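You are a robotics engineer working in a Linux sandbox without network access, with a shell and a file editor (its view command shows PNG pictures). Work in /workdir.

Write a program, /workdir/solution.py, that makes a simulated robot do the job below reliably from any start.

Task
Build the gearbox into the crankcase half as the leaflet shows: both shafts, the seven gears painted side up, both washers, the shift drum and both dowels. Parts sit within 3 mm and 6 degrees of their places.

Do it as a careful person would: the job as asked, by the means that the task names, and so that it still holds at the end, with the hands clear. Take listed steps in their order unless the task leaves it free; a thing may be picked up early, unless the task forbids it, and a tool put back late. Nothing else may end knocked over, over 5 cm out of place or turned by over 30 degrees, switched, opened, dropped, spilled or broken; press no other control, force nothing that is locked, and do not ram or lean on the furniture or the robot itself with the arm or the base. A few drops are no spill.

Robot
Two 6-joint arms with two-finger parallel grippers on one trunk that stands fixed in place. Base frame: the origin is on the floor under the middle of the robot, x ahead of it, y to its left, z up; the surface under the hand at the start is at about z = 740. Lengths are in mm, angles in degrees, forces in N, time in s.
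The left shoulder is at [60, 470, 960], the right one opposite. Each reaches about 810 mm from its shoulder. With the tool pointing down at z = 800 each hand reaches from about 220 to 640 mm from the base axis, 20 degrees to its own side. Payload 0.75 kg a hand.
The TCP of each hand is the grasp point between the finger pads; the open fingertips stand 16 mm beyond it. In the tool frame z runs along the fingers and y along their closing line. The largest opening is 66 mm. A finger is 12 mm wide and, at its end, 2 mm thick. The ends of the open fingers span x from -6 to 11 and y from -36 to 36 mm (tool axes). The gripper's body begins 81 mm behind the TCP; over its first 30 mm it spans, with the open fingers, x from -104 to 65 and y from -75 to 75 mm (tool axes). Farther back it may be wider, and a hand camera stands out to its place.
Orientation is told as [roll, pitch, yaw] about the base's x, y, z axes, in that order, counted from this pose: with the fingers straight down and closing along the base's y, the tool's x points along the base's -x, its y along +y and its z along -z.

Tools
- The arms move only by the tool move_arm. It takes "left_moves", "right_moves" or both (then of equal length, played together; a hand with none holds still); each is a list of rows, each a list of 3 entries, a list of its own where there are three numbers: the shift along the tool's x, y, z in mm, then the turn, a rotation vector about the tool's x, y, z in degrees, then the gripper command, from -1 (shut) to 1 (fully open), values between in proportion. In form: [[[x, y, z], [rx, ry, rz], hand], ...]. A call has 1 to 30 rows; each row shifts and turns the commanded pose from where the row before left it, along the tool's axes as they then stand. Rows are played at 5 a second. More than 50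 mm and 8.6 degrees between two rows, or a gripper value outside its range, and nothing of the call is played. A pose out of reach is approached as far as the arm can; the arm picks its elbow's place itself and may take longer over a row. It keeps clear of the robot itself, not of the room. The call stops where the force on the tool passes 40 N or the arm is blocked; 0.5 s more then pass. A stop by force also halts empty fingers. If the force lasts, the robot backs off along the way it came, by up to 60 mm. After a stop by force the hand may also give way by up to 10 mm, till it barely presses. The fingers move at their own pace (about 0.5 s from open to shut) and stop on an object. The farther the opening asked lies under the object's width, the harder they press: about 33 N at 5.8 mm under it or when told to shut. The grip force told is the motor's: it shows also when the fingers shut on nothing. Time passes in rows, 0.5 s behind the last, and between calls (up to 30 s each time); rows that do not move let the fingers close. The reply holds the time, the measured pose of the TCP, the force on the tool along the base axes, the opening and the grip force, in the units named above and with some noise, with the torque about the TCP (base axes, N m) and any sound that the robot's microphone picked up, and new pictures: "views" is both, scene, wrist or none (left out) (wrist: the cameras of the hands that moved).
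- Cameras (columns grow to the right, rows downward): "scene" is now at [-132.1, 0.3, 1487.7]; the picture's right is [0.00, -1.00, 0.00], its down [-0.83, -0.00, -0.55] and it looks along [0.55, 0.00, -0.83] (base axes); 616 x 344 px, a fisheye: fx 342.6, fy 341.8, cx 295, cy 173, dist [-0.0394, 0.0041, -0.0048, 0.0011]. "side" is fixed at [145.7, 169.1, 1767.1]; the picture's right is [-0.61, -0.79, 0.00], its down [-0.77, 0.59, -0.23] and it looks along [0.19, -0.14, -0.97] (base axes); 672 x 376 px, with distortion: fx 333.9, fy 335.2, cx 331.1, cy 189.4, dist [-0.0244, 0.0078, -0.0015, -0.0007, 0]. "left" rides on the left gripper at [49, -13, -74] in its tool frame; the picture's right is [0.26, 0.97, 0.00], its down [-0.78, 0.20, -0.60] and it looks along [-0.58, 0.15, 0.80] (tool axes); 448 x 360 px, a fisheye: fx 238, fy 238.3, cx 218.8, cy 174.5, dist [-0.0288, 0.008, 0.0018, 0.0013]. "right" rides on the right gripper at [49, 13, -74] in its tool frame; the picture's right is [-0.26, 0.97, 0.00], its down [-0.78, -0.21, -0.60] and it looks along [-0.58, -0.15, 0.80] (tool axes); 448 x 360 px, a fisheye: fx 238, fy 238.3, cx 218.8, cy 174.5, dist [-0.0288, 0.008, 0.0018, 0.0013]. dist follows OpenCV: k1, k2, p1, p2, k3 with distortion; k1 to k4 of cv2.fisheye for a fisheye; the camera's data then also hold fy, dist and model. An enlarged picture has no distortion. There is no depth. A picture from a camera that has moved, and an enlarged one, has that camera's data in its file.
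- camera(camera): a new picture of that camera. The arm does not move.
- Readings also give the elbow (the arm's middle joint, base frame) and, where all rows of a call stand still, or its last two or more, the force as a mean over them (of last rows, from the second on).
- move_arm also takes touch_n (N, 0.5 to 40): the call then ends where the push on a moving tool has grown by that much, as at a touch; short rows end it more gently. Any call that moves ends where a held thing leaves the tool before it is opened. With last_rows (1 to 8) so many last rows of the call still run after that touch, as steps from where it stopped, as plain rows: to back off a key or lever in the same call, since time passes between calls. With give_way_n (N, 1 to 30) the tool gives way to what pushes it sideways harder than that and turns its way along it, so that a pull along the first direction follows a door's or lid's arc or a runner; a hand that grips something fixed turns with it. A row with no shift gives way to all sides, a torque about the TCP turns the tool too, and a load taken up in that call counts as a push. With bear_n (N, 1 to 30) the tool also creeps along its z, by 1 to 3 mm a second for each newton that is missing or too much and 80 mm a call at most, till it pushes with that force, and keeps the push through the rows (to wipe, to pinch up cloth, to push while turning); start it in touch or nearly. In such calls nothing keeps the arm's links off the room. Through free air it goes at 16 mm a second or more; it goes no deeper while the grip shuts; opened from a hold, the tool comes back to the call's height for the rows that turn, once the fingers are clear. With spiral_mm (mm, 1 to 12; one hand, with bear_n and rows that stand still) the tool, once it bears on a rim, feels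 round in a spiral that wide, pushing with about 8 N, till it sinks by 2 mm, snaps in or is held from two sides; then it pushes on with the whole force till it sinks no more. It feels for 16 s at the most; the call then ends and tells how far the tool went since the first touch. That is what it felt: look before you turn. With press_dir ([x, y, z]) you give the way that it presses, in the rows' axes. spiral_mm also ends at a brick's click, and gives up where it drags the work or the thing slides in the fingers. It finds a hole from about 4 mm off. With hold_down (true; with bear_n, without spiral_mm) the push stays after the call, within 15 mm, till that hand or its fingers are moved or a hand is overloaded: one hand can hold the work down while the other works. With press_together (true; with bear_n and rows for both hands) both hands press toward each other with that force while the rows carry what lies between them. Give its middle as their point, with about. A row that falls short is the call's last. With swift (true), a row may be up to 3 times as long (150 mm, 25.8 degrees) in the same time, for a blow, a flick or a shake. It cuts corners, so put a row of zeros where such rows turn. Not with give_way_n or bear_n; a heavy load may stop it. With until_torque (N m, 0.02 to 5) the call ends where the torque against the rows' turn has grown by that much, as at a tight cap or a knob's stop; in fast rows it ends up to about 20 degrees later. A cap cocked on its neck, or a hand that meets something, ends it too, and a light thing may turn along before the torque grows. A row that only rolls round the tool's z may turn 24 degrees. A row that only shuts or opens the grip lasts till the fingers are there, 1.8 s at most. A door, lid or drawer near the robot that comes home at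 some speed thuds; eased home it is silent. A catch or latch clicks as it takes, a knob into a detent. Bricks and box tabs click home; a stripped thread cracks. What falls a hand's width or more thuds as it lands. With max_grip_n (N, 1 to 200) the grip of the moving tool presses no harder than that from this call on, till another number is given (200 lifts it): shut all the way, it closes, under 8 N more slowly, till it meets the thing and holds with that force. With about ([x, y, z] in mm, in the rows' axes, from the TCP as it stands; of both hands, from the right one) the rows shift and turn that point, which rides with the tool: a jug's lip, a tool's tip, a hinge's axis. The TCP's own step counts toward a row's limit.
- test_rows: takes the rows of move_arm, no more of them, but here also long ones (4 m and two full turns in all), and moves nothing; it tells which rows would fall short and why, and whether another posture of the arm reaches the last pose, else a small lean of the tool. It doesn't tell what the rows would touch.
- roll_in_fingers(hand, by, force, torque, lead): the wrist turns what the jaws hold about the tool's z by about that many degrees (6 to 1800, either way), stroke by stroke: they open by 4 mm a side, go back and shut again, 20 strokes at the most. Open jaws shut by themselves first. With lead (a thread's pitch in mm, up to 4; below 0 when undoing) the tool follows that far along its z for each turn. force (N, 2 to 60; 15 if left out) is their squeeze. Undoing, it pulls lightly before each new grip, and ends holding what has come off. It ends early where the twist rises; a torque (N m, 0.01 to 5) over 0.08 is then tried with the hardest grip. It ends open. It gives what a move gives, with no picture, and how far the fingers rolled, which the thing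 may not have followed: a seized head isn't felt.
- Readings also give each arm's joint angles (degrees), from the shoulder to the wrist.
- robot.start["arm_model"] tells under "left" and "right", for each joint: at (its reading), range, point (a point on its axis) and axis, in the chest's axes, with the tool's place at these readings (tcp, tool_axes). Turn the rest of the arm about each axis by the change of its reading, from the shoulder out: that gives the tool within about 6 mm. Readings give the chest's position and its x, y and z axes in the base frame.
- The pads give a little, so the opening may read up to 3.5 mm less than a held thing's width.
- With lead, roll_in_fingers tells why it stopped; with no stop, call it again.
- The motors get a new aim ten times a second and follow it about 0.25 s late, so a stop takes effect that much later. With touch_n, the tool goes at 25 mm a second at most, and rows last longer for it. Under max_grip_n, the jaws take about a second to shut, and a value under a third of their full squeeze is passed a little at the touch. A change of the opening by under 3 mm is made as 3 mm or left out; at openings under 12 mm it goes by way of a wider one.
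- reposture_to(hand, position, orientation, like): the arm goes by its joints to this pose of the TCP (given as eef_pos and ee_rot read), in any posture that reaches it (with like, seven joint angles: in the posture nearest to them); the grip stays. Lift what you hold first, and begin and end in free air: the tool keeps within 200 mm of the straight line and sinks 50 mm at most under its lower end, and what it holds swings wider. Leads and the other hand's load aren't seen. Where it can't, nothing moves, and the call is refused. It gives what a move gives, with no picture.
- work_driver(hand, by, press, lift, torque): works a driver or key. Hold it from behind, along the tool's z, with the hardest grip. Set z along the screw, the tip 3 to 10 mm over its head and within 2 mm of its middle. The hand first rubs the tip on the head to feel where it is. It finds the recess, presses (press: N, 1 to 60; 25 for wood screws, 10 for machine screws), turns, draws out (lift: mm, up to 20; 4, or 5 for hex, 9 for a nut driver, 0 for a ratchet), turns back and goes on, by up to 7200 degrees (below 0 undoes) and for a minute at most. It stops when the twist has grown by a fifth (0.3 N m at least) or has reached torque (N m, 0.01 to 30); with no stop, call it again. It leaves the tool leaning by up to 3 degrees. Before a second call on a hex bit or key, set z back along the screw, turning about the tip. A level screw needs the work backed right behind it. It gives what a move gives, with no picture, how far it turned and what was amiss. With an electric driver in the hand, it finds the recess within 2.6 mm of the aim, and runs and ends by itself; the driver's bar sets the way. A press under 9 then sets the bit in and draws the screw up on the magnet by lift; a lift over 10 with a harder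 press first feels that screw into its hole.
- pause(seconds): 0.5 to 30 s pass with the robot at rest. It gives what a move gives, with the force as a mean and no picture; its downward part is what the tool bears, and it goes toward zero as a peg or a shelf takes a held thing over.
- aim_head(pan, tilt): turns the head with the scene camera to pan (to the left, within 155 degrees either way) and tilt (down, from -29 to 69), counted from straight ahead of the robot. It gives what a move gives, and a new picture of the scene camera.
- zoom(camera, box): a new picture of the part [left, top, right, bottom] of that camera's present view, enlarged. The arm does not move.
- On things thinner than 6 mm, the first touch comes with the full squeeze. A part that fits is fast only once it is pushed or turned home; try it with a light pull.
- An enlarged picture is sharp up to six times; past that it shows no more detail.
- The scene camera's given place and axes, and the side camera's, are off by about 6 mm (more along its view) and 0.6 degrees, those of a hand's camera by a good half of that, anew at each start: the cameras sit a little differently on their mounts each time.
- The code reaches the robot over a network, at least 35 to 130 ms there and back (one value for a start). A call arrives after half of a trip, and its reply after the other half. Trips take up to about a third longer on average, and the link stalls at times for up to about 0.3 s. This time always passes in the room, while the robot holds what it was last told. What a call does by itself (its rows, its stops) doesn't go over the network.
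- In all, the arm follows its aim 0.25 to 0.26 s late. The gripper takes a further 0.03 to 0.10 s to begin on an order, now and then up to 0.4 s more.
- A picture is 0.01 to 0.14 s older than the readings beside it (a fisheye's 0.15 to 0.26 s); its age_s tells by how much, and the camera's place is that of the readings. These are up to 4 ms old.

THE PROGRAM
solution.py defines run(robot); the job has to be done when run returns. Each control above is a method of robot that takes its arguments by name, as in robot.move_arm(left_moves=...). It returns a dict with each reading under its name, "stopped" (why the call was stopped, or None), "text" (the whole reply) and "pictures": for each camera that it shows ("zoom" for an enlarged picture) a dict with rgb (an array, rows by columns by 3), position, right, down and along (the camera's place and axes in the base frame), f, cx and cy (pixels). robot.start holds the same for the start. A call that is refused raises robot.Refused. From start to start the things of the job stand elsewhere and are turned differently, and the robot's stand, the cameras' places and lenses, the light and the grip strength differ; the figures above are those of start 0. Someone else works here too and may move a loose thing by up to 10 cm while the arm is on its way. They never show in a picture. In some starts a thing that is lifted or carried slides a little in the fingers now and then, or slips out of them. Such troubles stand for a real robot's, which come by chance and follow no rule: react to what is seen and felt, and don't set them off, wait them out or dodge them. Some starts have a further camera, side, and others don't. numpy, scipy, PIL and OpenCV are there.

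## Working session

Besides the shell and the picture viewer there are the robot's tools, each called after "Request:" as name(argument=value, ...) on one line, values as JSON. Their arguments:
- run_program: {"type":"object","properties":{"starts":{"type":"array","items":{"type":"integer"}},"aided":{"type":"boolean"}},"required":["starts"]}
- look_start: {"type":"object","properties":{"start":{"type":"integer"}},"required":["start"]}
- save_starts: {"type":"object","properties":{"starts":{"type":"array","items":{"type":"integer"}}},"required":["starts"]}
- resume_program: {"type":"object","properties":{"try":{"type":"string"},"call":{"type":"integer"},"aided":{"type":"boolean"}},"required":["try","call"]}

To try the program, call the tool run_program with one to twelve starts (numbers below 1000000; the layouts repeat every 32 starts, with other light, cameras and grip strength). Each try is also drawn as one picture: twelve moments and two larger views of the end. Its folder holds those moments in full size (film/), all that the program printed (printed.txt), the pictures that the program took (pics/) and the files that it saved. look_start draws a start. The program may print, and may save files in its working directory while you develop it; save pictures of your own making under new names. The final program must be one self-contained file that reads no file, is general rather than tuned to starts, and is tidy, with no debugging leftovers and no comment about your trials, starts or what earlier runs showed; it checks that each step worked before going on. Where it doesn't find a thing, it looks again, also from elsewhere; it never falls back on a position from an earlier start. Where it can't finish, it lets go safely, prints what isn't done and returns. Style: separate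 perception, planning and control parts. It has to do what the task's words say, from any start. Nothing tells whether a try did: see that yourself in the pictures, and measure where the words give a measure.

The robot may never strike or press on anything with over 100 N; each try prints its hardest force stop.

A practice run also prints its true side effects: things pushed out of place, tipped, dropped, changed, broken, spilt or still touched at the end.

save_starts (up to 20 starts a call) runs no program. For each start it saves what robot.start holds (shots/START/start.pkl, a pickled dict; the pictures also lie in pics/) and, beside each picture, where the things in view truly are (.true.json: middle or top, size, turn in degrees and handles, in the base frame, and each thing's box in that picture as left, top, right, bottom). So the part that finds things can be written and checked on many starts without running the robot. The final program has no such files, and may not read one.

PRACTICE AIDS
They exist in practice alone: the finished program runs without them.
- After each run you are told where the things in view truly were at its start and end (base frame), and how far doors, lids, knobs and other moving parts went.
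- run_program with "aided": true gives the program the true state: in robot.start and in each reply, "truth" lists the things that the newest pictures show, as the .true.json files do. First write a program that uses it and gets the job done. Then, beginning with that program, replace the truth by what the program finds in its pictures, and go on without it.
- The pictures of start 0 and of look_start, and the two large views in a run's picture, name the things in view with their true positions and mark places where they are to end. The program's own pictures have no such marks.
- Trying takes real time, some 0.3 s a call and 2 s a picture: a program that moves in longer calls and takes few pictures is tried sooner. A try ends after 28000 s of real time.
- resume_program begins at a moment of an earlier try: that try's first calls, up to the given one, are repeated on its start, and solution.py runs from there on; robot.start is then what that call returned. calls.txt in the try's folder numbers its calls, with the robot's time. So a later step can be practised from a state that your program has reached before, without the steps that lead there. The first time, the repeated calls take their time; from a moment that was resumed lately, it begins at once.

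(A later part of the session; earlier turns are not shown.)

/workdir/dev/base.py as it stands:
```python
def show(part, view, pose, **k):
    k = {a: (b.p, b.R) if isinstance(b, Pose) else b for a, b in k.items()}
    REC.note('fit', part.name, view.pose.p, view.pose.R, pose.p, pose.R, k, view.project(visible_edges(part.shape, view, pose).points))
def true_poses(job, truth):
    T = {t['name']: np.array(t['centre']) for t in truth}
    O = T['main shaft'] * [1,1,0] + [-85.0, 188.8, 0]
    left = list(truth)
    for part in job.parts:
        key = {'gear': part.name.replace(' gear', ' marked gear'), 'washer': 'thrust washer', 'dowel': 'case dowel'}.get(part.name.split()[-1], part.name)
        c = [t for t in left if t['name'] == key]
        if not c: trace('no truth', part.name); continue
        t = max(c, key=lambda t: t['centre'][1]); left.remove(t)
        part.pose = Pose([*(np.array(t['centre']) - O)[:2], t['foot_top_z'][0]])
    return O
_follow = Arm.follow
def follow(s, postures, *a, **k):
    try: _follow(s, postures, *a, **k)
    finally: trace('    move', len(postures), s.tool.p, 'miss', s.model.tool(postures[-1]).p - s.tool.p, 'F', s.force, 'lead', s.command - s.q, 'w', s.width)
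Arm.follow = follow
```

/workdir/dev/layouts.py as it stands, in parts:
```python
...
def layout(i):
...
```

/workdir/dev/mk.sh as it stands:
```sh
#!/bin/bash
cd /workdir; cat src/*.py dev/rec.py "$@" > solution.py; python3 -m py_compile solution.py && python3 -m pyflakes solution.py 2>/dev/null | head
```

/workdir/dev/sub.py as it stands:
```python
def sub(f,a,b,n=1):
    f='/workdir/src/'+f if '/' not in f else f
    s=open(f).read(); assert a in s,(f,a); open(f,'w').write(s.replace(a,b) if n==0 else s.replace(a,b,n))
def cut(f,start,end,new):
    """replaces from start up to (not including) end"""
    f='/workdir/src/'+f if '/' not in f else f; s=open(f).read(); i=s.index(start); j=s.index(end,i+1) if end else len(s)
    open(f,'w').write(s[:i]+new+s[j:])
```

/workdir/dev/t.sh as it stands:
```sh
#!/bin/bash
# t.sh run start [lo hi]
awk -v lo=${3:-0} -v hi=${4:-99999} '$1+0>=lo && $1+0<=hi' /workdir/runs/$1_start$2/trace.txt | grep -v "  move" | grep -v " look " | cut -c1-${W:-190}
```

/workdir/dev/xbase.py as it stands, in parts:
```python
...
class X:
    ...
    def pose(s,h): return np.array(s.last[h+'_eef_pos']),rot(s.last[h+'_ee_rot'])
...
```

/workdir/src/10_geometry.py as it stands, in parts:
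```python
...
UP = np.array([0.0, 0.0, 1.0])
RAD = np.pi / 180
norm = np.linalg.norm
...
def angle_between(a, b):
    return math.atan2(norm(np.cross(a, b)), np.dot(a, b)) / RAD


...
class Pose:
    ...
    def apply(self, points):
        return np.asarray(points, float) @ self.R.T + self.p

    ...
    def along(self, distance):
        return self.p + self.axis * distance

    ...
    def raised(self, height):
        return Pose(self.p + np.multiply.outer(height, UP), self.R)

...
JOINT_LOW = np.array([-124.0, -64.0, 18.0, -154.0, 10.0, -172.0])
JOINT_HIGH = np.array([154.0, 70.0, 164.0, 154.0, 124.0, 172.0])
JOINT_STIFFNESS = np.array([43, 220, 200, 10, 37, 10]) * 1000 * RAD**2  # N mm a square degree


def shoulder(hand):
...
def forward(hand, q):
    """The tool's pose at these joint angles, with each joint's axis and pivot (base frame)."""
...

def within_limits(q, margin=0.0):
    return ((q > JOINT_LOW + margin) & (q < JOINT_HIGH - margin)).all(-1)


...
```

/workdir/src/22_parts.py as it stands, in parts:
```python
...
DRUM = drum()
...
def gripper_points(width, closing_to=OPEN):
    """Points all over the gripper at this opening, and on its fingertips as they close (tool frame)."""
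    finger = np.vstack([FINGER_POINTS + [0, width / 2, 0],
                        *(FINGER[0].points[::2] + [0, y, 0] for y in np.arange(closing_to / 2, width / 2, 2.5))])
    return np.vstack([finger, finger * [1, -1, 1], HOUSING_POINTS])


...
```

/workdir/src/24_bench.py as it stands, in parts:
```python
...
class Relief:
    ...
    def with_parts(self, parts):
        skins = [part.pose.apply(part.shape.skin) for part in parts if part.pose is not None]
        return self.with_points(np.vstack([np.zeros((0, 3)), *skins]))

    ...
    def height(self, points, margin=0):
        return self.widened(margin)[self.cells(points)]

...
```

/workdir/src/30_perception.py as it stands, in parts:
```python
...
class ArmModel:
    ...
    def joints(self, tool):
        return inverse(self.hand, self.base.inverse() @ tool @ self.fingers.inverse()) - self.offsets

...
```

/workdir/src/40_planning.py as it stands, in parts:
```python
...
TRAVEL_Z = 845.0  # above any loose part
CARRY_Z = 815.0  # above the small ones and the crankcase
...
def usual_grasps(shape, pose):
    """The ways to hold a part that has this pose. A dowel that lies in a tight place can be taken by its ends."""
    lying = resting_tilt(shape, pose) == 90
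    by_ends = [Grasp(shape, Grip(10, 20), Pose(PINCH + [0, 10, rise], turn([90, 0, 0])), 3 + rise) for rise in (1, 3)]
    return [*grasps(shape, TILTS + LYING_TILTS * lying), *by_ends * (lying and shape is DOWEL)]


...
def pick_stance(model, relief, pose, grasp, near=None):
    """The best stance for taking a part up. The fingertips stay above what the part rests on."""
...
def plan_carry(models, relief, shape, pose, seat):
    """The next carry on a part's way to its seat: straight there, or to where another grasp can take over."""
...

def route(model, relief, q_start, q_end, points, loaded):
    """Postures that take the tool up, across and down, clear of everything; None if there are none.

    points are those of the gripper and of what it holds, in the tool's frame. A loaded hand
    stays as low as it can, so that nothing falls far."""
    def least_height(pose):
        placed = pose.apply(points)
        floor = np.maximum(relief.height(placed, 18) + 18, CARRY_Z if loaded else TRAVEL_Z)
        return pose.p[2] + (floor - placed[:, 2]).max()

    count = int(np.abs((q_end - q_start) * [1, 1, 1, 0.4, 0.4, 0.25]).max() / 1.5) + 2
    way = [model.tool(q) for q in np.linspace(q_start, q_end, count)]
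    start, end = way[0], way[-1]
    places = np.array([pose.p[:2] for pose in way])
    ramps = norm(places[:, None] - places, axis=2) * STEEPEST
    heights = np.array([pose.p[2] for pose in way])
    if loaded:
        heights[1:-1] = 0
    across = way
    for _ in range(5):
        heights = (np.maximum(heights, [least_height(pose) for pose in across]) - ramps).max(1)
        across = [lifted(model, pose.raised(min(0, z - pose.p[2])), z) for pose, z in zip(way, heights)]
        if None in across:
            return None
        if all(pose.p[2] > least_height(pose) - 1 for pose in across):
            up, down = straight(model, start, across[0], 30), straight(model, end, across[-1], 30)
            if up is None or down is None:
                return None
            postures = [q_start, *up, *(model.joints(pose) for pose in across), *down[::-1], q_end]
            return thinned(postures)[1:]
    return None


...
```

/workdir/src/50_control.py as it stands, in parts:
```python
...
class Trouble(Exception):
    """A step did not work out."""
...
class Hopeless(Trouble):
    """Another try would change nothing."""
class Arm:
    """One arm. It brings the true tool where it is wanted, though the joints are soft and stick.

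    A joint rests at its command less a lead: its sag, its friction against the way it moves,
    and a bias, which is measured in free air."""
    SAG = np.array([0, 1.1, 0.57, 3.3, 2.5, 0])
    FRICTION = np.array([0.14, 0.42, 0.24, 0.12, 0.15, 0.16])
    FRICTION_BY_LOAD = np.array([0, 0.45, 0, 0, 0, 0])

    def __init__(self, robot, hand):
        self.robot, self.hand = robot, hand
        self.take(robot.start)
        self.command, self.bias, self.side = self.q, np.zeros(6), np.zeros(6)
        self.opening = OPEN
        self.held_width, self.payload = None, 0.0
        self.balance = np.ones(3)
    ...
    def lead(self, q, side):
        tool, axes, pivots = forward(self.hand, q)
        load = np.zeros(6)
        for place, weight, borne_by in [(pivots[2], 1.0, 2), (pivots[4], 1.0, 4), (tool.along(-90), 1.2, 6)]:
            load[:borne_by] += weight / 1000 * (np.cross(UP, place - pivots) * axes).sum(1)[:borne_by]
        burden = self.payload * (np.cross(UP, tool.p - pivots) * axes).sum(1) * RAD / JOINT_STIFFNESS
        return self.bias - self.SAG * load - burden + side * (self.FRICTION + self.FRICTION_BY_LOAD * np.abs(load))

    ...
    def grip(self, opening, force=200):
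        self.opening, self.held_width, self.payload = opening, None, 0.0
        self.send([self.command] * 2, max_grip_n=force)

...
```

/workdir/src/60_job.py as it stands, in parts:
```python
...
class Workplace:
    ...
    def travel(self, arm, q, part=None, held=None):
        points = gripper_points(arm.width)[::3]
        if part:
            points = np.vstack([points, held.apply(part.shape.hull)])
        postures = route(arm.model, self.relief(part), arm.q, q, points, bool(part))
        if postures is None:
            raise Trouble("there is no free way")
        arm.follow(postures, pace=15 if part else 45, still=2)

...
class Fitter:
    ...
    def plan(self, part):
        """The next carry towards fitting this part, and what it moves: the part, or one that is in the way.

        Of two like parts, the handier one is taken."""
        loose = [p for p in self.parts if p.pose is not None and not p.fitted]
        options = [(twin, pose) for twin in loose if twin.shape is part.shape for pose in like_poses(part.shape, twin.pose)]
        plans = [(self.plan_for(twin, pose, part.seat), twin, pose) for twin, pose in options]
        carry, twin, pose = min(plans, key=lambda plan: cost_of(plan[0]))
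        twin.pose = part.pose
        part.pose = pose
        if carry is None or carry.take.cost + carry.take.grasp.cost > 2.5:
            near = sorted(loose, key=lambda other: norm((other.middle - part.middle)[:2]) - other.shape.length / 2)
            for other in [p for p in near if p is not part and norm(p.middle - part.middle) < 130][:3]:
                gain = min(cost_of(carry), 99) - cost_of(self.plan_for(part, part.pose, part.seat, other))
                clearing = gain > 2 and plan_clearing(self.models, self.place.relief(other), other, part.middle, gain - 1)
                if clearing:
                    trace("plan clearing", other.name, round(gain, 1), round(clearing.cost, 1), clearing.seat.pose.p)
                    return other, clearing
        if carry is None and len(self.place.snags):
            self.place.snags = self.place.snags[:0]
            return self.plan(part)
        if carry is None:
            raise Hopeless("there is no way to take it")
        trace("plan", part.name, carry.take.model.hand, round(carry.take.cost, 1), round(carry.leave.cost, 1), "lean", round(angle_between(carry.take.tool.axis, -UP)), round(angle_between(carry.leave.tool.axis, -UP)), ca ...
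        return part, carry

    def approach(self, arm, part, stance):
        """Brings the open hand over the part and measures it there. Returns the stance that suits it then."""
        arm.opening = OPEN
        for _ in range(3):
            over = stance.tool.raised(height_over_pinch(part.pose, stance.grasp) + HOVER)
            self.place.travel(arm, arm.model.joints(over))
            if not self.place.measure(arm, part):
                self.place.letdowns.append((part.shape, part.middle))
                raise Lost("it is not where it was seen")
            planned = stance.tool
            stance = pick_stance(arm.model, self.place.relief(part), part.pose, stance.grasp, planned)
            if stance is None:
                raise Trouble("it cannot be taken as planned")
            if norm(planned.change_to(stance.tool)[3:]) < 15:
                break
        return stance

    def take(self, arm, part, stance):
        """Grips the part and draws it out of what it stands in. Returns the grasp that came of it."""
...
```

View /workdir/runs/020_start44/film/08_456s.png

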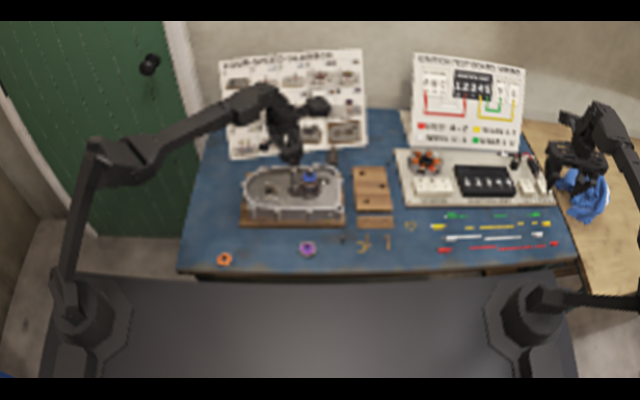

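```bash
cd /workdir; cat > dev/q5.py <<'E'
exec(open('/workdir/dev/layouts.py').read())
def idx(h,q,W):
    tool,axes,piv=forward(h,q); r=lambda p: np.cross(UP,p-piv[1])@axes[1]/1000
    L=abs(sum(w*r(p) for p,w in [(piv[2],1),(piv[4],1),(tool.along(-90),1.2)]))
    return 9*L+W*abs(r(tool.p))
O,bench,parts,models=layout(12)
drum=parts[11]
for p in parts[:11]: p.pose=p.seat.pose
print(O,drum.pose.p,drum.pose.axis,drum.middle)
relief=bench.with_parts([p for p in parts if p is not drum])
res=[]
for m in models:
    for g in usual_grasps(DRUM,drum.pose):
        s=pick_stance(m,relief,drum.pose,g)
        if s:
            q=m.joints(s.tool)
            res.append((idx(m.hand,q,4.4),m.hand,round(s.cost,1),round(g.cost,1),g.grip.height,round(angle_between(g.held.axis,-UP)),round(angle_between(s.tool.axis,-UP)),q.round()))
for r in sorted(res,key=lambda r:r[0]): print(r)
E
python3 dev/q5.py
```

```text
[465.   33.8   0. ] [ 102.84 -100.25  757.  ] [ 0.99 -0.12  0.  ] [ 148.  -105.8  757. ]
(np.float64(17.74021178222871), 'right', np.float64(3.8), 0.2, 44, 108, 27, array([  35.,   65.,   42.,    3.,   47., -136.]))
(np.float64(17.82291991999875), 'right', np.float64(4.7), 0.0, 57, 108, 30, array([  33.,   66.,   42.,    9.,   43., -141.]))
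(np.float64(17.82733916686076), 'right', np.float64(3.1), 0.2, 44, 108, 27, array([35., 66., 39.,  3., 48., 44.]))
(np.float64(17.909776440590836), 'right', np.float64(3.8), 0.0, 57, 108, 30, array([33., 67., 40.,  9., 44., 39.]))
(np.float64(17.988667937320283), 'right', np.float64(3.8), 4.0, 82, 120, 38, array([35., 66., 44., -6., 32., 53.]))
(np.float64(18.025632357168877), 'right', np.float64(5.0), 4.0, 82, 108, 39, array([  30.,   68.,   41.,   25.,   37., -153.]))
```

```bash
cd /workdir; cat > /tmp/e.py <<'E'
exec(open('/workdir/dev/sub.py').read())
sub('10_geometry.py','''def within_limits(q, margin=0.0):''','''def gravity_loads(hand, q):
    """The torques (N m) on the joints from the arm's own weight, and from each newton in the hand."""
    def levers(place):
        return (np.cross(UP, place - pivots) * axes).sum(1) / 1000

    tool, axes, pivots = forward(hand, q)
    own = np.zeros(6)
    for place, weight, borne_by in [(pivots[2], 9.0, 2), (pivots[4], 9.0, 4), (tool.along(-90), 10.8, 6)]:
        own[:borne_by] += weight * levers(place)[:borne_by]
    return own, levers(tool.p)


def within_limits(q, margin=0.0):''')
sub('10_geometry.py','''# N mm a square degree
''','''# N mm a square degree
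SHOULDER_TORQUE = 17.0  # N m, the most that the shoulder can raise
''')
sub('50_control.py','SAG = np.array([0, 1.1, 0.57, 3.3, 2.5, 0])','SAG = np.array([0, 0.122, 0.063, 0.367, 0.278, 0])')
sub('50_control.py','FRICTION_BY_LOAD = np.array([0, 0.45, 0, 0, 0, 0])','FRICTION_BY_LOAD = np.array([0, 0.05, 0, 0, 0, 0])')
cut('50_control.py','        tool, axes, pivots = forward(self.hand, q)\n        load','        return self.bias - self.SAG','''        load, levers = gravity_loads(self.hand, q)
        burden = self.payload * levers * 1000 * RAD / JOINT_STIFFNESS
''')
sub('40_planning.py','''def route(model, relief, q_start, q_end, points, loaded):
    """Postures that take the tool up, across and down, clear of everything; None if there are none.

    points are those of the gripper and of what it holds, in the tool's frame. A loaded hand
    stays as low as it can, so that nothing falls far."""
    def least_height(pose):
        placed = pose.apply(points)
        floor = np.maximum(relief.height(placed, 18) + 18, CARRY_Z if loaded else TRAVEL_Z)
        return pose.p[2] + (floor - placed[:, 2]).max()

''','''def drawn_in(model, relief, q, points, weight):
    """Postures from q on in which elbow and wrist alone bring a load so near that the shoulder can raise it."""
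    def torque(posture):
        own, levers = gravity_loads(model.hand, posture)
        return abs(own[1] + weight * levers[1])

    def free(posture):
        placed = model.tool(posture).apply(points)
        return within_limits(posture) and (placed[:, 2] > relief.height(placed, 10) + 5).all()

    if torque(q) < SHOULDER_TORQUE:
        return [q]
    postures = [q, q + np.array([0, 0, -1, 0, 1, 0]) * np.clip(q[2] - JOINT_LOW[2] - 3, 0, 20)]
    while torque(postures[-1]) > SHOULDER_TORQUE - 0.6 and free(postures[-1] + [0, 0, 0, 0, 4, 0]):
        postures.append(postures[-1] + [0, 0, 0, 0, 4, 0])
    return postures


def route(model, relief, q_start, q_end, points, weight):
    """Postures that take the tool up, across and down, clear of everything; None if there are none.

    points are those of the gripper and of what it holds, in the tool's frame. A hand that bears
    a weight stays as low as it can, so that nothing falls far."""
    def least_height(pose):
        placed = pose.apply(points)
        floor = np.maximum(relief.height(placed, 18) + 18, CARRY_Z if weight else TRAVEL_Z)
        return pose.p[2] + (floor - placed[:, 2]).max()

    far = norm((model.tool(q_end).p - model.tool(q_start).p)[:2]) > 60
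    *first, q_start = drawn_in(model, relief, q_start, points, weight) if far else [q_start]
''')
sub('40_planning.py','    if loaded:\n        heights[1:-1]','    if weight:\n        heights[1:-1]')
sub('40_planning.py','postures = [q_start, *up,','postures = [*first, q_start, *up,')
sub('60_job.py','arm.q, q, points, bool(part))','arm.q, q, points, arm.payload)')
sub('60_job.py','''            raise Hopeless("there is no way to take it")''','''            self.place.letdowns.append((part.shape, part.middle))
            part.last_seen, part.pose = part.middle, None
            raise Trouble("there is no way to take it")''')
E
python3 /tmp/e.py; cat >> dev/q5.py <<'E'
c=plan_carry(models,relief,DRUM,drum.pose,drum.seat); m=c.take.model
pts=np.vstack([gripper_points(35)[::3],c.take.grasp.held.apply(DRUM.hull)])
ps=route(m,relief,m.joints(c.take.tool),m.joints(c.leave.tool.raised(30)),pts,DRUM.weight)
for q in ps: print(q.round(1),m.tool(q).p.round(),round(idx(m.hand,q,4.4),2))
E
python3 dev/q5.py | tail -n +8
```

```text
[35.1 66.2 21.   2.7 66.2 43.9] [ 153. -102.  863.] 18.08
[ 35.1  66.2  21.    2.7 118.2  43.9] [  10. -203.  861.] 16.28
[ 41.8  62.8  28.7   0.3 111.8  69.8] [ -21. -160.  853.] 16.2
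[ 47.3  59.5  35.3  -1.8 106.7  91.2] [ -52. -130.  850.] 16.06
[ 49.6  58.   37.7  -2.6 105.2  99.7] [ -66. -119.  853.] 15.98
[ 55.2  54.4  44.9  -4.6  99.9 121.1] [-101.  -95.  850.] 15.74
[ 57.4  53.2  48.2  -5.4  97.1 129.6] [-116.  -87.  844.] 15.63
[ 64.1  48.6  56.8  -7.8  90.8 155.1] [-163.  -67.  844.] 15.21
[ 64.1  50.3  58.   -7.8  88.  155.5] [-163.  -67.  821.] 15.25
[ 64.1  52.3  58.8  -7.8  85.3 155.8] [-163.  -67.  799.] 15.29
```

```bash
cd /workdir; rm -rf src_old7; cp -r src src_old7; dev/mk.sh dev/base.py
```

```text
(no output)
```

Request:
run_program(starts=[76,68,74,93,70,82])

```text
start 76: the program ran to its end; ended at 2112 s after 875 calls; force stops 0; side effects: none; picture: runs/023_start76/film.png
truly, at the start (base frame, mm): main shaft middle [550.0, -155.0, 803.0], turned 90.0 degrees; countershaft middle [500.0, -205.0, 795.0], turned 90.0 degrees; red marked gear middle [559.0, 273.0, 748.0], turned -91.0 degrees; yellow marked gear middle [469.0, 288.0, 748.0], turned 89.0 degrees; green marked gear middle [416.0, 221.0, 748.0], turned 91.0 degrees; blue marked gear middle [304.0, 135.0, 748.0], turned -133.0 degrees; white marked gear middle [363.0, 228.0, 748.0], turned 79.0 degrees; orange marked gear middle [279.0, 201.0, 748.0], turned 122.0 degrees; purple marked gear middle [312.0, 1.0, 748.0], turned -77.0 degrees; thrust washer middle [320.0, -130.0, 741.0], turned 84.0 degrees; thrust washer middle [384.0, -270.0, 741.0], turned 100.0 degrees; case dowel middle [337.0, -85.0, 750.0], turned -153.0 degrees; shift drum middle [613.0, -72.0, 757.0], turned -97.0 degrees; green bullet plug middle [410.0, -386.0, 746.0], turned 0.0 degrees; wiring chart middle [779.0, -535.0, 873.0], turned -90.0 degrees
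truly, at the end (base frame, mm): main shaft middle [465.0, 34.0, 825.0], turned 170.0 degrees; countershaft middle [465.0, -5.0, 817.0], turned 133.0 degrees; red marked gear middle [465.0, -5.0, 792.0], turned -131.0 degrees; yellow marked gear middle [465.0, -5.0, 808.0], turned 38.0 degrees; green marked gear middle [465.0, -5.0, 823.0], turned 57.0 degrees; blue marked gear middle [465.0, -5.0, 838.0], turned 177.0 degrees; white marked gear middle [465.0, 34.0, 807.0], turned 11.0 degrees; orange marked gear middle [465.0, 34.0, 823.0], turned 168.0 degrees; purple marked gear middle [465.0, 34.0, 838.0], turned -88.0 degrees; thrust washer middle [465.0, 34.0, 846.0], turned 83.0 degrees; thrust washer middle [465.0, -5.0, 846.0], turned 110.0 degrees; case dowel middle [337.0, -85.0, 750.0], turned -153.0 degrees; shift drum middle [613.0, -72.0, 757.0], turned -97.0 degrees; white bullet plug middle [338.0, -366.0, 746.0], turned 0.0 degrees; red bullet plug middle [302.0, -336.0, 746.0], turned 0.0 degrees; green bullet plug middle [410.0, -386.0, 746.0], turned 0.0 degrees
shift drum: it is not where it was seen
shift drum: it is not where it was seen
shift drum: there is no way to take it
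shift drum: it is not where it was seen
shift drum: there is no way to take it
shift drum: there is no way to take it
Not fitted: shift drum, left dowel, right dowel
calls 876 real 2555 cpu 1011

start 68: the program ran to its end; ended at 1038 s after 692 calls; force stops 0; side effects: none; picture: runs/023_start68/film.png
truly, at the start (base frame, mm): main shaft middle [550.0, -255.0, 803.0], turned 90.0 degrees; countershaft middle [500.0, -305.0, 795.0], turned 90.0 degrees; red marked gear middle [540.0, 184.0, 748.0], turned 92.0 degrees; yellow marked gear middle [443.0, 181.0, 748.0], turned -5.0 degrees; green marked gear middle [453.0, 110.0, 748.0], turned -7.0 degrees; blue marked gear middle [372.0, 179.0, 748.0], turned 22.0 degrees; white marked gear middle [342.0, -27.0, 748.0], turned 21.0 degrees; orange marked gear middle [285.0, 190.0, 748.0], turned 95.0 degrees; purple marked gear middle [278.0, -4.0, 748.0], turned 115.0 degrees; thrust washer middle [321.0, -142.0, 741.0], turned 110.0 degrees; case dowel middle [398.0, 114.0, 750.0], turned 20.0 degrees; thrust washer middle [308.0, -342.0, 741.0], turned 100.0 degrees; case dowel middle [557.0, -338.0, 750.0], turned -97.0 degrees; shift drum middle [396.0, -245.0, 767.0], turned 0.0 degrees; yellow bullet plug middle [374.0, -436.0, 746.0], turned 0.0 degrees; red bullet plug middle [302.0, -436.0, 746.0], turned 0.0 degrees
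truly, at the end (base frame, mm): main shaft middle [465.0, -66.0, 825.0], turned 110.0 degrees; countershaft middle [465.0, -105.0, 817.0], turned 155.0 degrees; red marked gear middle [465.0, -105.0, 792.0], turned 132.0 degrees; yellow marked gear middle [465.0, -105.0, 808.0], turned 9.0 degrees; green marked gear middle [465.0, -105.0, 823.0], turned 73.0 degrees; blue marked gear middle [465.0, -105.0, 838.0], turned -54.0 degrees; white marked gear middle [465.0, -66.0, 807.0], turned 95.0 degrees; orange marked gear middle [465.0, -66.0, 822.0], turned -94.0 degrees; purple marked gear middle [465.0, -66.0, 838.0], turned 151.0 degrees; thrust washer middle [464.0, -105.0, 846.0], turned 145.0 degrees; case dowel middle [404.0, 38.0, 804.0], turned 20.0 degrees; thrust washer middle [465.0, -65.0, 846.0], turned 103.0 degrees; case dowel middle [397.0, -177.0, 804.0], turned 29.0 degrees; shift drum middle [503.0, -144.0, 813.0], turned 141.0 degrees; white bullet plug middle [338.0, -466.0, 746.0], turned 0.0 degrees; red bullet plug middle [302.0, -436.0, 746.0], turned 0.0 degrees
blue gear: it left the fingers
The gearbox is built.
calls 693 real 1046 cpu 155

start 74: the program ran to its end; ended at 972 s after 663 calls; force stops 0; side effects: none; picture: runs/023_start74/film.png
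truly, at the start (base frame, mm): main shaft middle [550.0, -255.0, 803.0], turned 90.0 degrees; countershaft middle [500.0, -305.0, 795.0], turned 90.0 degrees; red marked gear middle [594.0, 156.0, 748.0], turned 83.0 degrees; yellow marked gear middle [334.0, 90.0, 748.0], turned 137.0 degrees; green marked gear middle [306.0, -94.0, 748.0], turned 31.0 degrees; blue marked gear middle [505.0, 127.0, 748.0], turned -78.0 degrees; white marked gear middle [416.0, 184.0, 748.0], turned -180.0 degrees; orange marked gear middle [572.0, 55.0, 748.0], turned -125.0 degrees; purple marked gear middle [277.0, -226.0, 748.0], turned -73.0 degrees; thrust washer middle [337.0, -209.0, 741.0], turned 98.0 degrees; case dowel middle [296.0, -311.0, 750.0], turned 105.0 degrees; thrust washer middle [332.0, -300.0, 748.0], turned 90.0 degrees; case dowel middle [586.0, -125.0, 750.0], turned 141.0 degrees; shift drum middle [367.0, -362.0, 785.0], turned -67.0 degrees; yellow bullet plug middle [374.0, -436.0, 746.0], turned 0.0 degrees; red bullet plug middle [302.0, -436.0, 746.0], turned 0.0 degrees
truly, at the end (base frame, mm): main shaft middle [465.0, -66.0, 825.0], turned 108.0 degrees; countershaft middle [465.0, -104.0, 817.0], turned 143.0 degrees; red marked gear middle [465.0, -104.0, 792.0], turned 127.0 degrees; yellow marked gear middle [465.0, -104.0, 808.0], turned 137.0 degrees; green marked gear middle [465.0, -105.0, 823.0], turned 66.0 degrees; blue marked gear middle [465.0, -104.0, 838.0], turned -53.0 degrees; white marked gear middle [465.0, -66.0, 807.0], turned -42.0 degrees; orange marked gear middle [465.0, -65.0, 822.0], turned -40.0 degrees; purple marked gear middle [465.0, -65.0, 837.0], turned -15.0 degrees; thrust washer middle [465.0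, -104.0, 846.0], turned 113.0 degrees; thrust washer middle [465.0, -66.0, 846.0], turned 169.0 degrees; case dowel middle [397.0, -177.0, 804.0], turned -174.0 degrees; shift drum middle [503.0, -144.0, 813.0], turned -67.0 degrees; white bullet plug middle [338.0, -466.0, 746.0], turned 0.0 degrees; red bullet plug middle [302.0, -436.0, 746.0], turned 0.0 degrees; yellow bullet plug middle [374.0, -436.0, 746.0], turned 0.0 degrees
orange gear: the fingers did not close on it
The gearbox is built.
calls 664 real 1059 cpu 187

start 93: the program ran to its end; ended at 822 s after 562 calls; force stops 0; side effects: none; picture: runs/023_start93/film.png
truly, at the start (base frame, mm): main shaft middle [550.0, -155.0, 803.0], turned 90.0 degrees; countershaft middle [500.0, -205.0, 795.0], turned 90.0 degrees; red marked gear middle [557.0, 248.0, 748.0], turned 78.0 degrees; yellow marked gear middle [464.0, 262.0, 748.0], turned 27.0 degrees; green marked gear middle [296.0, 90.0, 748.0], turned -98.0 degrees; blue marked gear middle [360.0, 187.0, 748.0], turned 165.0 degrees; white marked gear middle [354.0, 280.0, 748.0], turned -13.0 degrees; orange marked gear middle [286.0, 268.0, 748.0], turned 162.0 degrees; purple marked gear middle [305.0, 6.0, 748.0], turned 148.0 degrees; thrust washer middle [303.0, -97.0, 741.0], turned 92.0 degrees; thrust washer middle [331.0, -157.0, 746.0], turned 86.0 degrees; case dowel middle [322.0, -53.0, 750.0], turned 137.0 degrees; shift drum middle [349.0, -266.0, 785.0], turned -126.0 degrees; red bullet plug middle [302.0, -336.0, 746.0], turned 0.0 degrees; yellow bullet plug middle [374.0, -336.0, 746.0], turned 0.0 degrees; white bullet plug middle [338.0, -366.0, 746.0], turned 0.0 degrees
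truly, at the end (base frame, mm): main shaft middle [465.0, 34.0, 825.0], turned 170.0 degrees; countershaft middle [465.0, -5.0, 817.0], turned 128.0 degrees; red marked gear middle [465.0, -4.0, 792.0], turned 40.0 degrees; yellow marked gear middle [465.0, -4.0, 808.0], turned -37.0 degrees; green marked gear middle [465.0, -5.0, 823.0], turned -103.0 degrees; blue marked gear middle [465.0, -4.0, 838.0], turned -22.0 degrees; white marked gear middle [465.0, 34.0, 807.0], turned -93.0 degrees; orange marked gear middle [465.0, 34.0, 823.0], turned -174.0 degrees; purple marked gear middle [465.0, 35.0, 838.0], turned 137.0 degrees; thrust washer middle [465.0, -4.0, 846.0], turned 88.0 degrees; case dowel middle [397.0, -77.0, 804.0], turned -12.0 degrees; thrust washer middle [465.0, 35.0, 846.0], turned -128.0 degrees; shift drum middle [503.0, -44.0, 813.0], turned 127.0 degrees; white bullet plug middle [338.0, -366.0, 746.0], turned 0.0 degrees; red bullet plug middle [302.0, -336.0, 746.0], turned 0.0 degrees; green bullet plug middle [410.0, -386.0, 746.0], turned 0.0 degrees
blue gear: it is not where it was seen
The gearbox is built.
calls 563 real 841 cpu 129

start 70: the program ran to its end; ended at 1924 s after 1082 calls; force stops 0; side effects: none; picture: runs/023_start70/film.png
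truly, at the start (base frame, mm): main shaft middle [550.0, -155.0, 803.0], turned 90.0 degrees; countershaft middle [500.0, -205.0, 795.0], turned 90.0 degrees; red marked gear middle [557.0, 301.0, 748.0], turned -3.0 degrees; yellow marked gear middle [460.0, 244.0, 748.0], turned 98.0 degrees; green marked gear middle [307.0, 59.0, 748.0], turned 114.0 degrees; blue marked gear middle [367.0, 266.0, 748.0], turned -88.0 degrees; white marked gear middle [525.0, 211.0, 748.0], turned 82.0 degrees; orange marked gear middle [314.0, 203.0, 748.0], turned 174.0 degrees; purple marked gear middle [335.0, -61.0, 748.0], turned 73.0 degrees; thrust washer middle [335.0, -133.0, 741.0], turned 82.0 degrees; case dowel middle [358.0, -263.0, 750.0], turned 154.0 degrees; thrust washer middle [288.0, -215.0, 741.0], turned 77.0 degrees; case dowel middle [288.0, 1.0, 750.0], turned -40.0 degrees; shift drum middle [285.0, -137.0, 785.0], turned 135.0 degrees; yellow bullet plug middle [374.0, -336.0, 746.0], turned 0.0 degrees; red bullet plug middle [302.0, -336.0, 746.0], turned 0.0 degrees
truly, at the end (base frame, mm): main shaft middle [465.0, 34.0, 825.0], turned 171.0 degrees; countershaft middle [465.0, -5.0, 817.0], turned 128.0 degrees; red marked gear middle [465.0, -5.0, 792.0], turned -48.0 degrees; yellow marked gear middle [465.0, -5.0, 808.0], turned 76.0 degrees; green marked gear middle [465.0, -5.0, 823.0], turned 118.0 degrees; blue marked gear middle [465.0, -5.0, 838.0], turned 32.0 degrees; white marked gear middle [465.0, 34.0, 807.0], turned 102.0 degrees; orange marked gear middle [465.0, 34.0, 822.0], turned 110.0 degrees; purple marked gear middle [465.0, 34.0, 838.0], turned 43.0 degrees; thrust washer middle [465.0, 33.0, 846.0], turned -60.0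 degrees; case dowel middle [408.0, 143.0, 807.0], turned -130.0 degrees; thrust washer middle [465.0, -5.0, 846.0], turned 71.0 degrees; case dowel middle [259.0, 199.0, 745.0], turned -117.0 degrees; shift drum middle [503.0, -44.0, 813.0], turned 179.0 degrees; white bullet plug middle [338.0, -366.0, 746.0], turned 0.0 degrees; red bullet plug middle [302.0, -336.0, 746.0], turned 0.0 degrees
left dowel: it is not in its seat
left dowel: the fingers did not close on it
left dowel: the fingers did not close on it
left dowel: it is not where it was seen
left dowel: it is not where it was seen
left dowel: the fingers did not close on it
Not fitted: left dowel, right dowel
calls 1083 real 2494 cpu 922

start 82: the program ran to its end; ended at 1434 s after 797 calls; force stops 0; side effects: none; picture: runs/023_start82/film.png
truly, at the start (base frame, mm): main shaft middle [550.0, -205.0, 803.0], turned 90.0 degrees; countershaft middle [500.0, -255.0, 795.0], turned 90.0 degrees; red marked gear middle [521.0, 154.0, 748.0], turned 178.0 degrees; yellow marked gear middle [420.0, 222.0, 748.0], turned -10.0 degrees; green marked gear middle [582.0, 228.0, 748.0], turned -33.0 degrees; blue marked gear middle [317.0, 183.0, 748.0], turned -107.0 degrees; white marked gear middle [287.0, 130.0, 748.0], turned 3.0 degrees; orange marked gear middle [282.0, -16.0, 748.0], turned 59.0 degrees; purple marked gear middle [352.0, -23.0, 748.0], turned -81.0 degrees; thrust washer middle [321.0, -159.0, 741.0], turned 113.0 degrees; case dowel middle [279.0, -324.0, 750.0], turned -44.0 degrees; thrust washer middle [339.0, -293.0, 741.0], turned 120.0 degrees; case dowel middle [339.0, -68.0, 750.0], turned -90.0 degrees; shift drum middle [298.0, -166.0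, 785.0], turned 134.0 degrees; red bullet plug middle [302.0, -386.0, 746.0], turned 0.0 degrees; yellow bullet plug middle [374.0, -386.0, 746.0], turned 0.0 degrees
truly, at the end (base frame, mm): main shaft middle [465.0, -16.0, 825.0], turned 109.0 degrees; countershaft middle [465.0, -55.0, 817.0], turned 149.0 degrees; red marked gear middle [465.0, -55.0, 792.0], turned -87.0 degrees; yellow marked gear middle [465.0, -55.0, 807.0], turned 98.0 degrees; green marked gear middle [465.0, -55.0, 823.0], turned -69.0 degrees; blue marked gear middle [465.0, -54.0, 838.0], turned -22.0 degrees; white marked gear middle [465.0, -15.0, 807.0], turned 13.0 degrees; orange marked gear middle [465.0, -15.0, 822.0], turned 9.0 degrees; purple marked gear middle [465.0, -16.0, 837.0], turned 3.0 degrees; thrust washer middle [321.0, -159.0, 741.0], turned 113.0 degrees; case dowel middle [279.0, -324.0, 750.0], turned -44.0 degrees; case dowel middle [339.0, -68.0, 750.0], turned -90.0 degrees; shift drum middle [298.0, -166.0, 785.0], turned 134.0 degrees; white bullet plug middle [338.0, -416.0, 746.0], turned 0.0 degrees; red bullet plug middle [302.0, -386.0, 746.0], turned 0.0 degrees; green bullet plug middle [410.0, -436.0, 746.0], turned 0.0 degrees
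main shaft's washer: it is not where it was seen
main shaft's washer: it is not where it was seen
main shaft's washer: it is not where it was seen
main shaft's washer: it is not where it was seen
main shaft's washer: it is nowhere to be seen
Not fitted: main shaft's washer, shift drum, left dowel, right dowel
calls 798 real 1588 cpu 378
```

```bash
cd /workdir; W=175 dev/t.sh 023 76 0 99999 | grep -n "found\|TROUBLE\|plan shift\|measure shift\|inspected" | head -70
```

```text
4:  14 found countershaft [  35.  -238.8  744. ] [0. 0. 1.]
6:  14 found main shaft [  85.  -188.8  744. ] [0. 0. 1.]
8:  14 found red gear [ 93.7  239.41 740.08] [0. 0. 1.]
12:  14 found yellow gear [  3.72 253.71 740.13] [0. 0. 1.]
14:  14 found green gear [-49.31 187.46 740.12] [0.01 0.   1.  ]
16:  14 found blue gear [-161.28  100.92  740.09] [0. 0. 1.]
18:  14 found white gear [-102.82  193.93  740.03] [ 0. -0.  1.]
20:  14 found orange gear [-186.32  167.35  740.05] [0. 0. 1.]
22:  14 found purple gear [-153.29  -33.15  740.11] [ 0.01 -0.    1.  ]
25:  14 found shift drum [ 101.74 -100.77  757.22] [ 0.99 -0.12  0.02]
28:  14 found countershaft's washer [ -80.53 -304.91  740.05] [ 0. -0.  1.]
29:  14 found main shaft's washer [-144.44 -164.74  740.05] [ 0. -0.  1.]
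32:  14 found left dowel [-128.35 -119.46  740.02] [ 0. -0.  1.]
33:  14 found right dowel [ 135.5  -273.41  740.01] [ 0. -0.  1.]
149: 463 plan shift drum right 2.7 0.6 lean 27 18 44 0.0 ('via', array([-163. ,  -24.5,  757.5]))
150: 469 measure shift drum 44 173 44 173 0.3 [103.71 -99.92 757.5 ] [ 0.99 -0.14  0.  ] moved [1.97 0.85 0.28]
151: 471 TROUBLE shift drum it is not where it was seen
154: 477 inspected shift drum [ 29.4  -76.03 848.99] 0.13 [ 20.47 -73.96 820.  ] [-0.57  0.1   0.82]
155: 480 inspected shift drum [ 39.31 -82.98 825.76] 0.08 [ 30.79 -93.35 813.03] [ 0.82  0.11 -0.57]
158: 486 inspected shift drum [ 144.63 -119.02  776.63] 0.13 [ 157.59 -114.98  771.27] [ 0.83  0.16 -0.53]
159: 489 inspected shift drum [ 215.6  -183.05  818.23] 0.2 [ 220.76 -187.5   823.96] [-0.24 -0.17  0.95]
161: 492 inspected shift drum [ 206.55 -132.37  809.94] 0.46 [ 214.06 -144.05  821.63] [ 0.15  0.81 -0.57]
162: 492 plan shift drum right 6.0 2.7 lean 36 40 44 0.0 ('via', array([-163. , -115.5,  757.5]))
163: 495 measure shift drum 45 142 60 147 0.27 [ 217.09 -175.39  849.14] [ 0.15  0.85 -0.5 ] moved [9.92 5.46 1.67]
164: 497 TROUBLE shift drum it is not where it was seen
167: 503 inspected shift drum [ 147.6  -106.62  757.61] 0.09 [ 148.19 -105.44  757.64] [ 0.99 -0.13 -0.01]
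168: 506 inspected shift drum [ 211.13 -172.21  831.95] 0.27 [ 217.   -165.49  824.08] [-0.38  0.44  0.81]
170: 510 inspected shift drum [ 207.13 -136.63  824.75] 0.2 [ 205.22 -124.64  828.82] [-0.42 -0.04  0.91]
177: 525 inspected shift drum [191.24 -39.28 816.33] 0.29 [203.86 -47.66 803.41] [-0.09  0.99  0.09]
178: 531 inspected shift drum [145.61 162.17 783.76] 0.0 [145.61 162.17 783.76] [-0.47 -0.72  0.51]
179: 534 inspected shift drum [ 146.91 -106.28  758.05] 0.05 [ 148.31 -102.77  757.53] [ 0.98 -0.19  0.  ]
180: 537 inspected shift drum [ 192.74 -115.65  814.52] 0.08 [ 183.36 -108.49  795.59] [ 0.96 -0.27  0.04]
188: 555 inspected shift drum [ 138.68 -124.86  777.6 ] 0.27 [ 146.78 -105.89  757.77] [ 0.99 -0.12  0.01]
189: 558 inspected shift drum [ 211.99 -188.96  808.33] 0.21 [ 218.94 -180.43  831.24] [ 0.35  0.73 -0.58]
190: 561 inspected shift drum [ 199.44 -159.64  804.04] 0.2 [ 210.65 -172.98  825.61] [-0.6  -0.34  0.72]
193: 570 inspected shift drum [-48.54  41.86 813.51] 0.0 [-48.54  41.86 813.51] [ 0.28  0.76 -0.59]
197: 586 inspected shift drum [ 26.28  23.19 825.55] 0.05 [ 15.4   27.58 851.26] [ 0.95 -0.1  -0.29]
201: 595 inspected shift drum [ -5.84  93.19 811.85] 0.0 [ -5.84  93.19 811.85] [-0.55 -0.6   0.57]
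204: 601 inspected shift drum [ -7.72  49.73 829.79] 0.15 [  1.5   37.54 825.31] [-0.53 -0.21  0.82]
205: 604 inspected shift drum [-27.73  64.81 823.89] 0.0 [-27.73  64.81 823.89] [ 0.66 -0.58  0.48]
206: 604 TROUBLE shift drum there is no way to take it
209: 613 inspected shift drum [ 147.94 -106.48  757.67] 0.16 [ 147.79 -105.9   758.05] [ 0.99 -0.12  0.02]
216: 628 inspected shift drum [191.21 -39.26 816.34] 0.28 [196.71 -52.44 821.86] [-0.38  0.04  0.92]
217: 631 inspected shift drum [ 146.95 -106.25  758.04] 0.1 [ 147.97 -105.45  757.58] [ 0.99 -0.12 -0.  ]
219: 634 inspected shift drum [ 192.73 -115.68  814.54] 0.31 [ 202.82 -125.6   818.29] [-0.38  0.03  0.92]
220: 640 inspected shift drum [145.42 162.06 783.89] 0.25 [147.77 165.59 807.59] [-0.55 -0.19  0.81]
227: 659 inspected shift drum [ 116.08 -109.97  771.73] 0.16 [ 126.48 -110.87  773.57] [ 0.76  0.26 -0.59]
228: 659 plan shift drum right 2.7 0.5 lean 41 20 57 0.0 
229: 662 measure shift drum 24 87 35 182 0.17 [ 221.   -121.23  774.52] [-0.4   0.01  0.92] moved [ 0.67  5.6  -1.79]
230: 664 TROUBLE shift drum it is not where it was seen
233: 670 inspected shift drum [ 148.37 -107.12  757.65] 0.15 [ 148.74 -106.27  757.71] [ 0.99 -0.12 -0.01]
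235: 674 inspected shift drum [ 205.26 -135.02  832.42] 0.27 [ 215.32 -142.07  819.46] [ 0.13  0.81 -0.58]
242: 690 inspected shift drum [191.23 -39.26 816.33] 0.26 [193.66 -20.7  827.07] [-0.28 -0.49  0.82]
243: 696 inspected shift drum [ 146.95 -106.22  758.04] 0.12 [ 147.59 -105.99  757.81] [ 0.99 -0.11 -0.01]
244: 702 inspected shift drum [144.68 161.32 784.68] 0.0 [144.68 161.32 784.68] [-0.48 -0.71  0.52]
245: 705 inspected shift drum [ 192.75 -115.67  814.49] 0.06 [ 183.6  -110.06  774.  ] [-0.86 -0.18 -0.48]
253: 732 inspected shift drum [ 27.01 -92.23 825.53] 0.23 [ 27.84 -93.25 814.7 ] [ 0.78  0.08 -0.62]
254: 735 inspected shift drum [ 20.45 -69.46 825.49] 0.23 [  9.12 -79.96 825.6 ] [-0.56  0.28  0.78]
261: 754 TROUBLE shift drum there is no way to take it
265: 764 inspected shift drum [ 147.74 -106.76  757.8 ] 0.13 [ 147.21 -106.53  757.81] [ 0.99 -0.11 -0.01]
266: 767 inspected shift drum [ 204.6  -143.85  814.42] 0.04 [ 208.32 -138.72  821.37] [-0.37  0.14  0.92]
267: 770 inspected shift drum [ 207.06 -167.    817.94] 0.25 [ 215.8  -162.4   823.83] [ 0.28  0.75 -0.6 ]
268: 773 inspected shift drum [ 168.66 -118.5   784.92] 0.17 [ 164.58 -110.02  767.4 ] [ 0.91  0.02 -0.42]
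272: 780 inspected shift drum [ 147.46 -106.7   757.61] 0.14 [ 147.37 -106.04  757.81] [ 0.99 -0.13 -0.01]
273: 783 inspected shift drum [ 201.74 -120.76  818.26] 0.16 [ 205.36 -129.99  819.86] [-0.39 -0.06  0.92]
275: 787 inspected shift drum [194.96 -54.08 821.32] 0.23 [199.71 -56.16 831.42] [-0.42 -0.05  0.91]
277: 793 inspected shift drum [ 173.5  -119.09  778.18] 0.21 [ 158.16 -115.53  771.86] [ 0.82  0.19 -0.55]
278: 796 inspected shift drum [ 219.07 -190.21  821.62] 0.23 [ 216.1  -182.49  830.94] [-0.4  -0.47  0.78]
284: 808 inspected shift drum [191.23 -39.27 816.33] 0.29 [204.76 -43.44 803.8 ] [-0.09  0.99  0.09]
285: 814 inspected shift drum [144.64 161.35 784.72] 0.0 [144.64 161.35 784.72] [-0.48 -0.71  0.52]
```

```bash
cd /workdir; cat dev/fits.py dev/pics.py dev/e1.py; W=175 dev/t.sh 023 82 0 99999 | grep "found\|TROUBLE\|washer" | head -60
```

```text
import sys; sys.path.insert(0,'/workdir/dev')
from off import *
# usage: fits.py pattern run[:lo:hi] ...
pat=sys.argv[1]; ims=[];labs=[]
for spec in sys.argv[2:]:
    run,*rg=spec.split(':'); lo,hi=(int(rg[0]),int(rg[1])) if rg else (0,10**9)
    log,notes=load('/workdir/runs/'+run)
    for n in notes:
        if n[1]=='fit' and lo<=n[0]<=hi and re.search(pat,n[2]):
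            p=picture(log,n[0]); im=p['rgb'].copy()
            s=320/max(im.shape[:2]); im=cv2.resize(im,None,fx=s,fy=s,interpolation=cv2.INTER_AREA)
            im=np.clip(im*(170/max(np.percentile(im.mean(2),97),90)),0,255).astype(np.uint8)
            for x,y in n[-1]: cv2.circle(im,(int(round((x+.5)*s-.5)),int(round((y+.5)*s-.5))),1,(255,0,255),-1)
            ims.append(im); labs.append(f'{run[9:]}:{n[0]} {n[2]}')
montage(ims[:24],6 if len(ims)>12 else 4,'fits.png',labs[:24]); print(len(ims))
import sys; sys.path.insert(0,'/workdir/dev')
from off import *
ims=[];L=[]
for a in sys.argv[1:]:
    run,*calls=a.split(':'); log,_=load(run)
    for c in calls:
        im=picture(log,int(c))['rgb']; k=560/max(im.shape[:2]); ims.append(cv2.resize(im,None,fx=k,fy=k,interpolation=cv2.INTER_AREA)); L.append(run[-7:]+':'+c)
montage(ims,3,'pics.png',L)
"""re-runs the close inspections of a practice run"""
exec(open('/workdir/dev/fd.py').read())
from multiprocessing import Pool
def jobs(spec):
    run,pat,*rg=spec.split(':'); lo,hi=(int(rg[0]),int(rg[1])) if rg else (0,10**9)
    log,notes=load('/workdir/runs/'+run)
    for a,b in zip(notes,notes[1:]):
        if a[1]=='fit' and b[1]=='itruth' and a[0]==b[0] and lo<=a[0]<=hi and re.search(pat,a[2]): yield run,dict(picture(log,a[0])),a,b
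def one(j):
    run,pic,a,b=j; O=b[4]; sur=Relief.of_surroundings(Pose(-O),None); bench=sur.with_crankcase(); parts=gearbox()
    K={k[0]:k for k in b[5]}
    for p in parts:
        if p.name in K: p.pose=Pose(K[p.name][1],K[p.name][2]); p.fitted=K[p.name][3]
    part=[p for p in parts if p.name==a[2]][0]; shape=part.shape
    v=View(Pic(pic),Pose(a[3],a[4]),a[7].get('balance',1),[bench,*parts]); mid=Pose(b[6],b[7]).apply(shape.middle); t0=time.time()
    if sur.height(mid,3)>MAT_Z: return None
    S=search([v],bench,parts,shape,lambda P: norm(P[...,:2]-mid[:2],axis=-1)<15,True)
    if not S: return f'{run[9:]}:{a[0]} {a[2]} nothing',None
    s=S[0]; e=min([norm(np.array(t['centre'])-O-s.pose.apply(shape.middle)) for t in b[3]],default=-1)
    return f"{run[9:]}:{a[0]} {a[2]} merit {s.merit:.2f} err {e:.1f} axis {s.pose.axis.round(2)} true tilt {[t['tilt'] for t in b[3]]} {time.time()-t0:.0f}s",draw(v,shape,s.pose,f'{a[0]} {s.merit:.2f}',240)
with Pool(2) as P:
    ims=[]
    for r in P.imap(one,[j for s in sys.argv[1:] for j in jobs(s)]):
        if r: print(r[0],flush=True); ims+=[r[1]] if r[1] is not None else []
montage(ims[:32],8,'e1.png')
  14 found countershaft [  35.  -238.8  744. ] [0. 0. 1.]
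  14 found main shaft [  85.  -188.8  744. ] [0. 0. 1.]
  14 found red gear [ 55.4 170.1 740.2] [0.01 0.   1.  ]
  14 found yellow gear [-45.17 238.5  740.17] [0.01 0.   1.  ]
  14 found green gear [116.73 243.95 740.09] [0. 0. 1.]
  14 found blue gear [-148.18  198.92  740.1 ] [0.01 0.   1.  ]
  14 found white gear [-177.9   146.34  740.03] [0. 0. 1.]
  14 found orange gear [-183.25   -0.12  740.08] [ 0. -0.  1.]
  14 found purple gear [-113.73   -6.7   740.11] [ 0.01 -0.    1.  ]
  14 found shift drum [-166.48 -150.56  740.05] [-0.01  0.    1.  ]
  14 found countershaft's washer [-125.68 -276.99  740.06] [ 0. -0.  1.]
  14 found left dowel [-125.96  -51.84  740.03] [ 0.01 -0.    1.  ]
  14 found right dowel [-186.63 -307.79  740.02] [ 0. -0.  1.]
  71 found main shaft's washer [-145.42 -144.51  754.36] [0.08 0.12 0.99]
 399 plan countershaft's washer right 0.0 1.4 lean 0 7 1 0.0 
 402 measure countershaft's washer 85 85 66 85 0.89 [-126.06 -276.32  740.32] [ 0. -0.  1.] moved [-0.38  0.67  0.26]
 414 held countershaft's washer 42 85 shift [ 1.81  0.01 -1.21] turn [-0.07  0.93  0.  ] w 26.2
 429 seated countershaft's washer 38 49 0.57 [-0.73  0.14  1.17] [-0.  0.  1.]
 429 plan main shaft's washer right 1.4 2.6 lean 8 14 1 0.0 
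 432 measure main shaft's washer 12 12 12 13 0.16 [-147.55 -143.16  753.64] [0.13 0.11 0.99] moved [-2.14  1.36 -0.72]
 434 TROUBLE main shaft's washer it is not where it was seen
 440 inspected main shaft's washer [-144.75 -142.27  754.88] 0.16 [-143.91 -139.77  750.32] [0.22 0.62 0.75]
 446 inspected main shaft's washer [-146.25 -139.07  754.98] 0.45 [-141.06 -139.46  751.52] [0.45 0.66 0.6 ]
 464 inspected main shaft's washer [196.72 209.65 751.15] 0.26 [197.39 212.91 761.18] [ 0.78 -0.05  0.62]
 521 plan main shaft's washer right 2.3 2.1 lean 25 25 1 0.0 
 525 measure main shaft's washer 41 82 25 82 0.28 [-142.55 -140.1   750.22] [0.42 0.71 0.56] moved [-1.03  0.02 -0.71]
 527 TROUBLE main shaft's washer it is not where it was seen
 534 inspected main shaft's washer [-144.64 -142.14  748.72] 0.35 [-141.27 -139.84  751.38] [0.48 0.63 0.61]
 540 inspected main shaft's washer [-142.79 -140.03  751.87] 0.41 [-140.06 -143.99  751.47] [-0.14  0.03  0.99]
 559 inspected main shaft's washer [196.72 209.68 751.15] 0.28 [197.24 208.08 761.28] [ 0.79 -0.04  0.61]
 607 plan main shaft's washer right 1.5 1.6 lean 15 14 1 0.0 
 613 measure main shaft's washer 0 0 0 0 0.0 [-153.32 -157.42  750.48] [-0.14  0.03  0.99] moved [-13.4 -13.4   0. ]
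 615 TROUBLE main shaft's washer it is not where it was seen
 621 inspected main shaft's washer [-144.13 -141.35  753.47] 0.39 [-141.22 -141.37  749.75] [0.57 0.47 0.67]
 627 inspected main shaft's washer [-141.28 -142.28  749.21] 0.26 [-141.08 -140.61  751.45] [0.54 0.58 0.61]
 645 inspected main shaft's washer [196.72 209.66 751.15] 0.3 [197.02 210.43 761.57] [ 0.81 -0.08  0.58]
 654 inspected main shaft's washer [ 168.54 -110.42  753.4 ] 0.0 [ 168.54 -110.42  753.4 ] [ 0.96 -0.09  0.27]
 700 plan main shaft's washer right 0.5 1.6 lean 16 32 1 0.0 
 703 measure main shaft's washer 26 64 19 64 0.31 [-143.45 -140.54  748.97] [0.49 0.33 0.81] moved [-1.65  1.3  -0.11]
 705 TROUBLE main shaft's washer it is not where it was seen
 711 inspected main shaft's washer [-144.46 -143.21  749.15] 0.17 [-141.45 -145.27  751.35] [-0.06  0.09  0.99]
 720 inspected main shaft's washer [-144.14 -140.99  752.79] 0.11 [-141.28 -140.65  751.12] [0.55 0.55 0.64]
 735 inspected main shaft's washer [196.72 209.68 751.15] 0.27 [197.14 213.61 760.5 ] [ 0.82 -0.1   0.57]
 745 inspected main shaft's washer [172.59 -55.98 753.27] 0.34 [174.21 -56.14 762.67] [ 0.91 -0.01  0.41]
 796 TROUBLE main shaft's washer it is nowhere to be seen
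```

```bash
cd /workdir; python3 dev/fits.py "drum" 023_start76:460:680; python3 dev/pics.py 023_start76:468:469:503:555:613:631
```

```text
31
```

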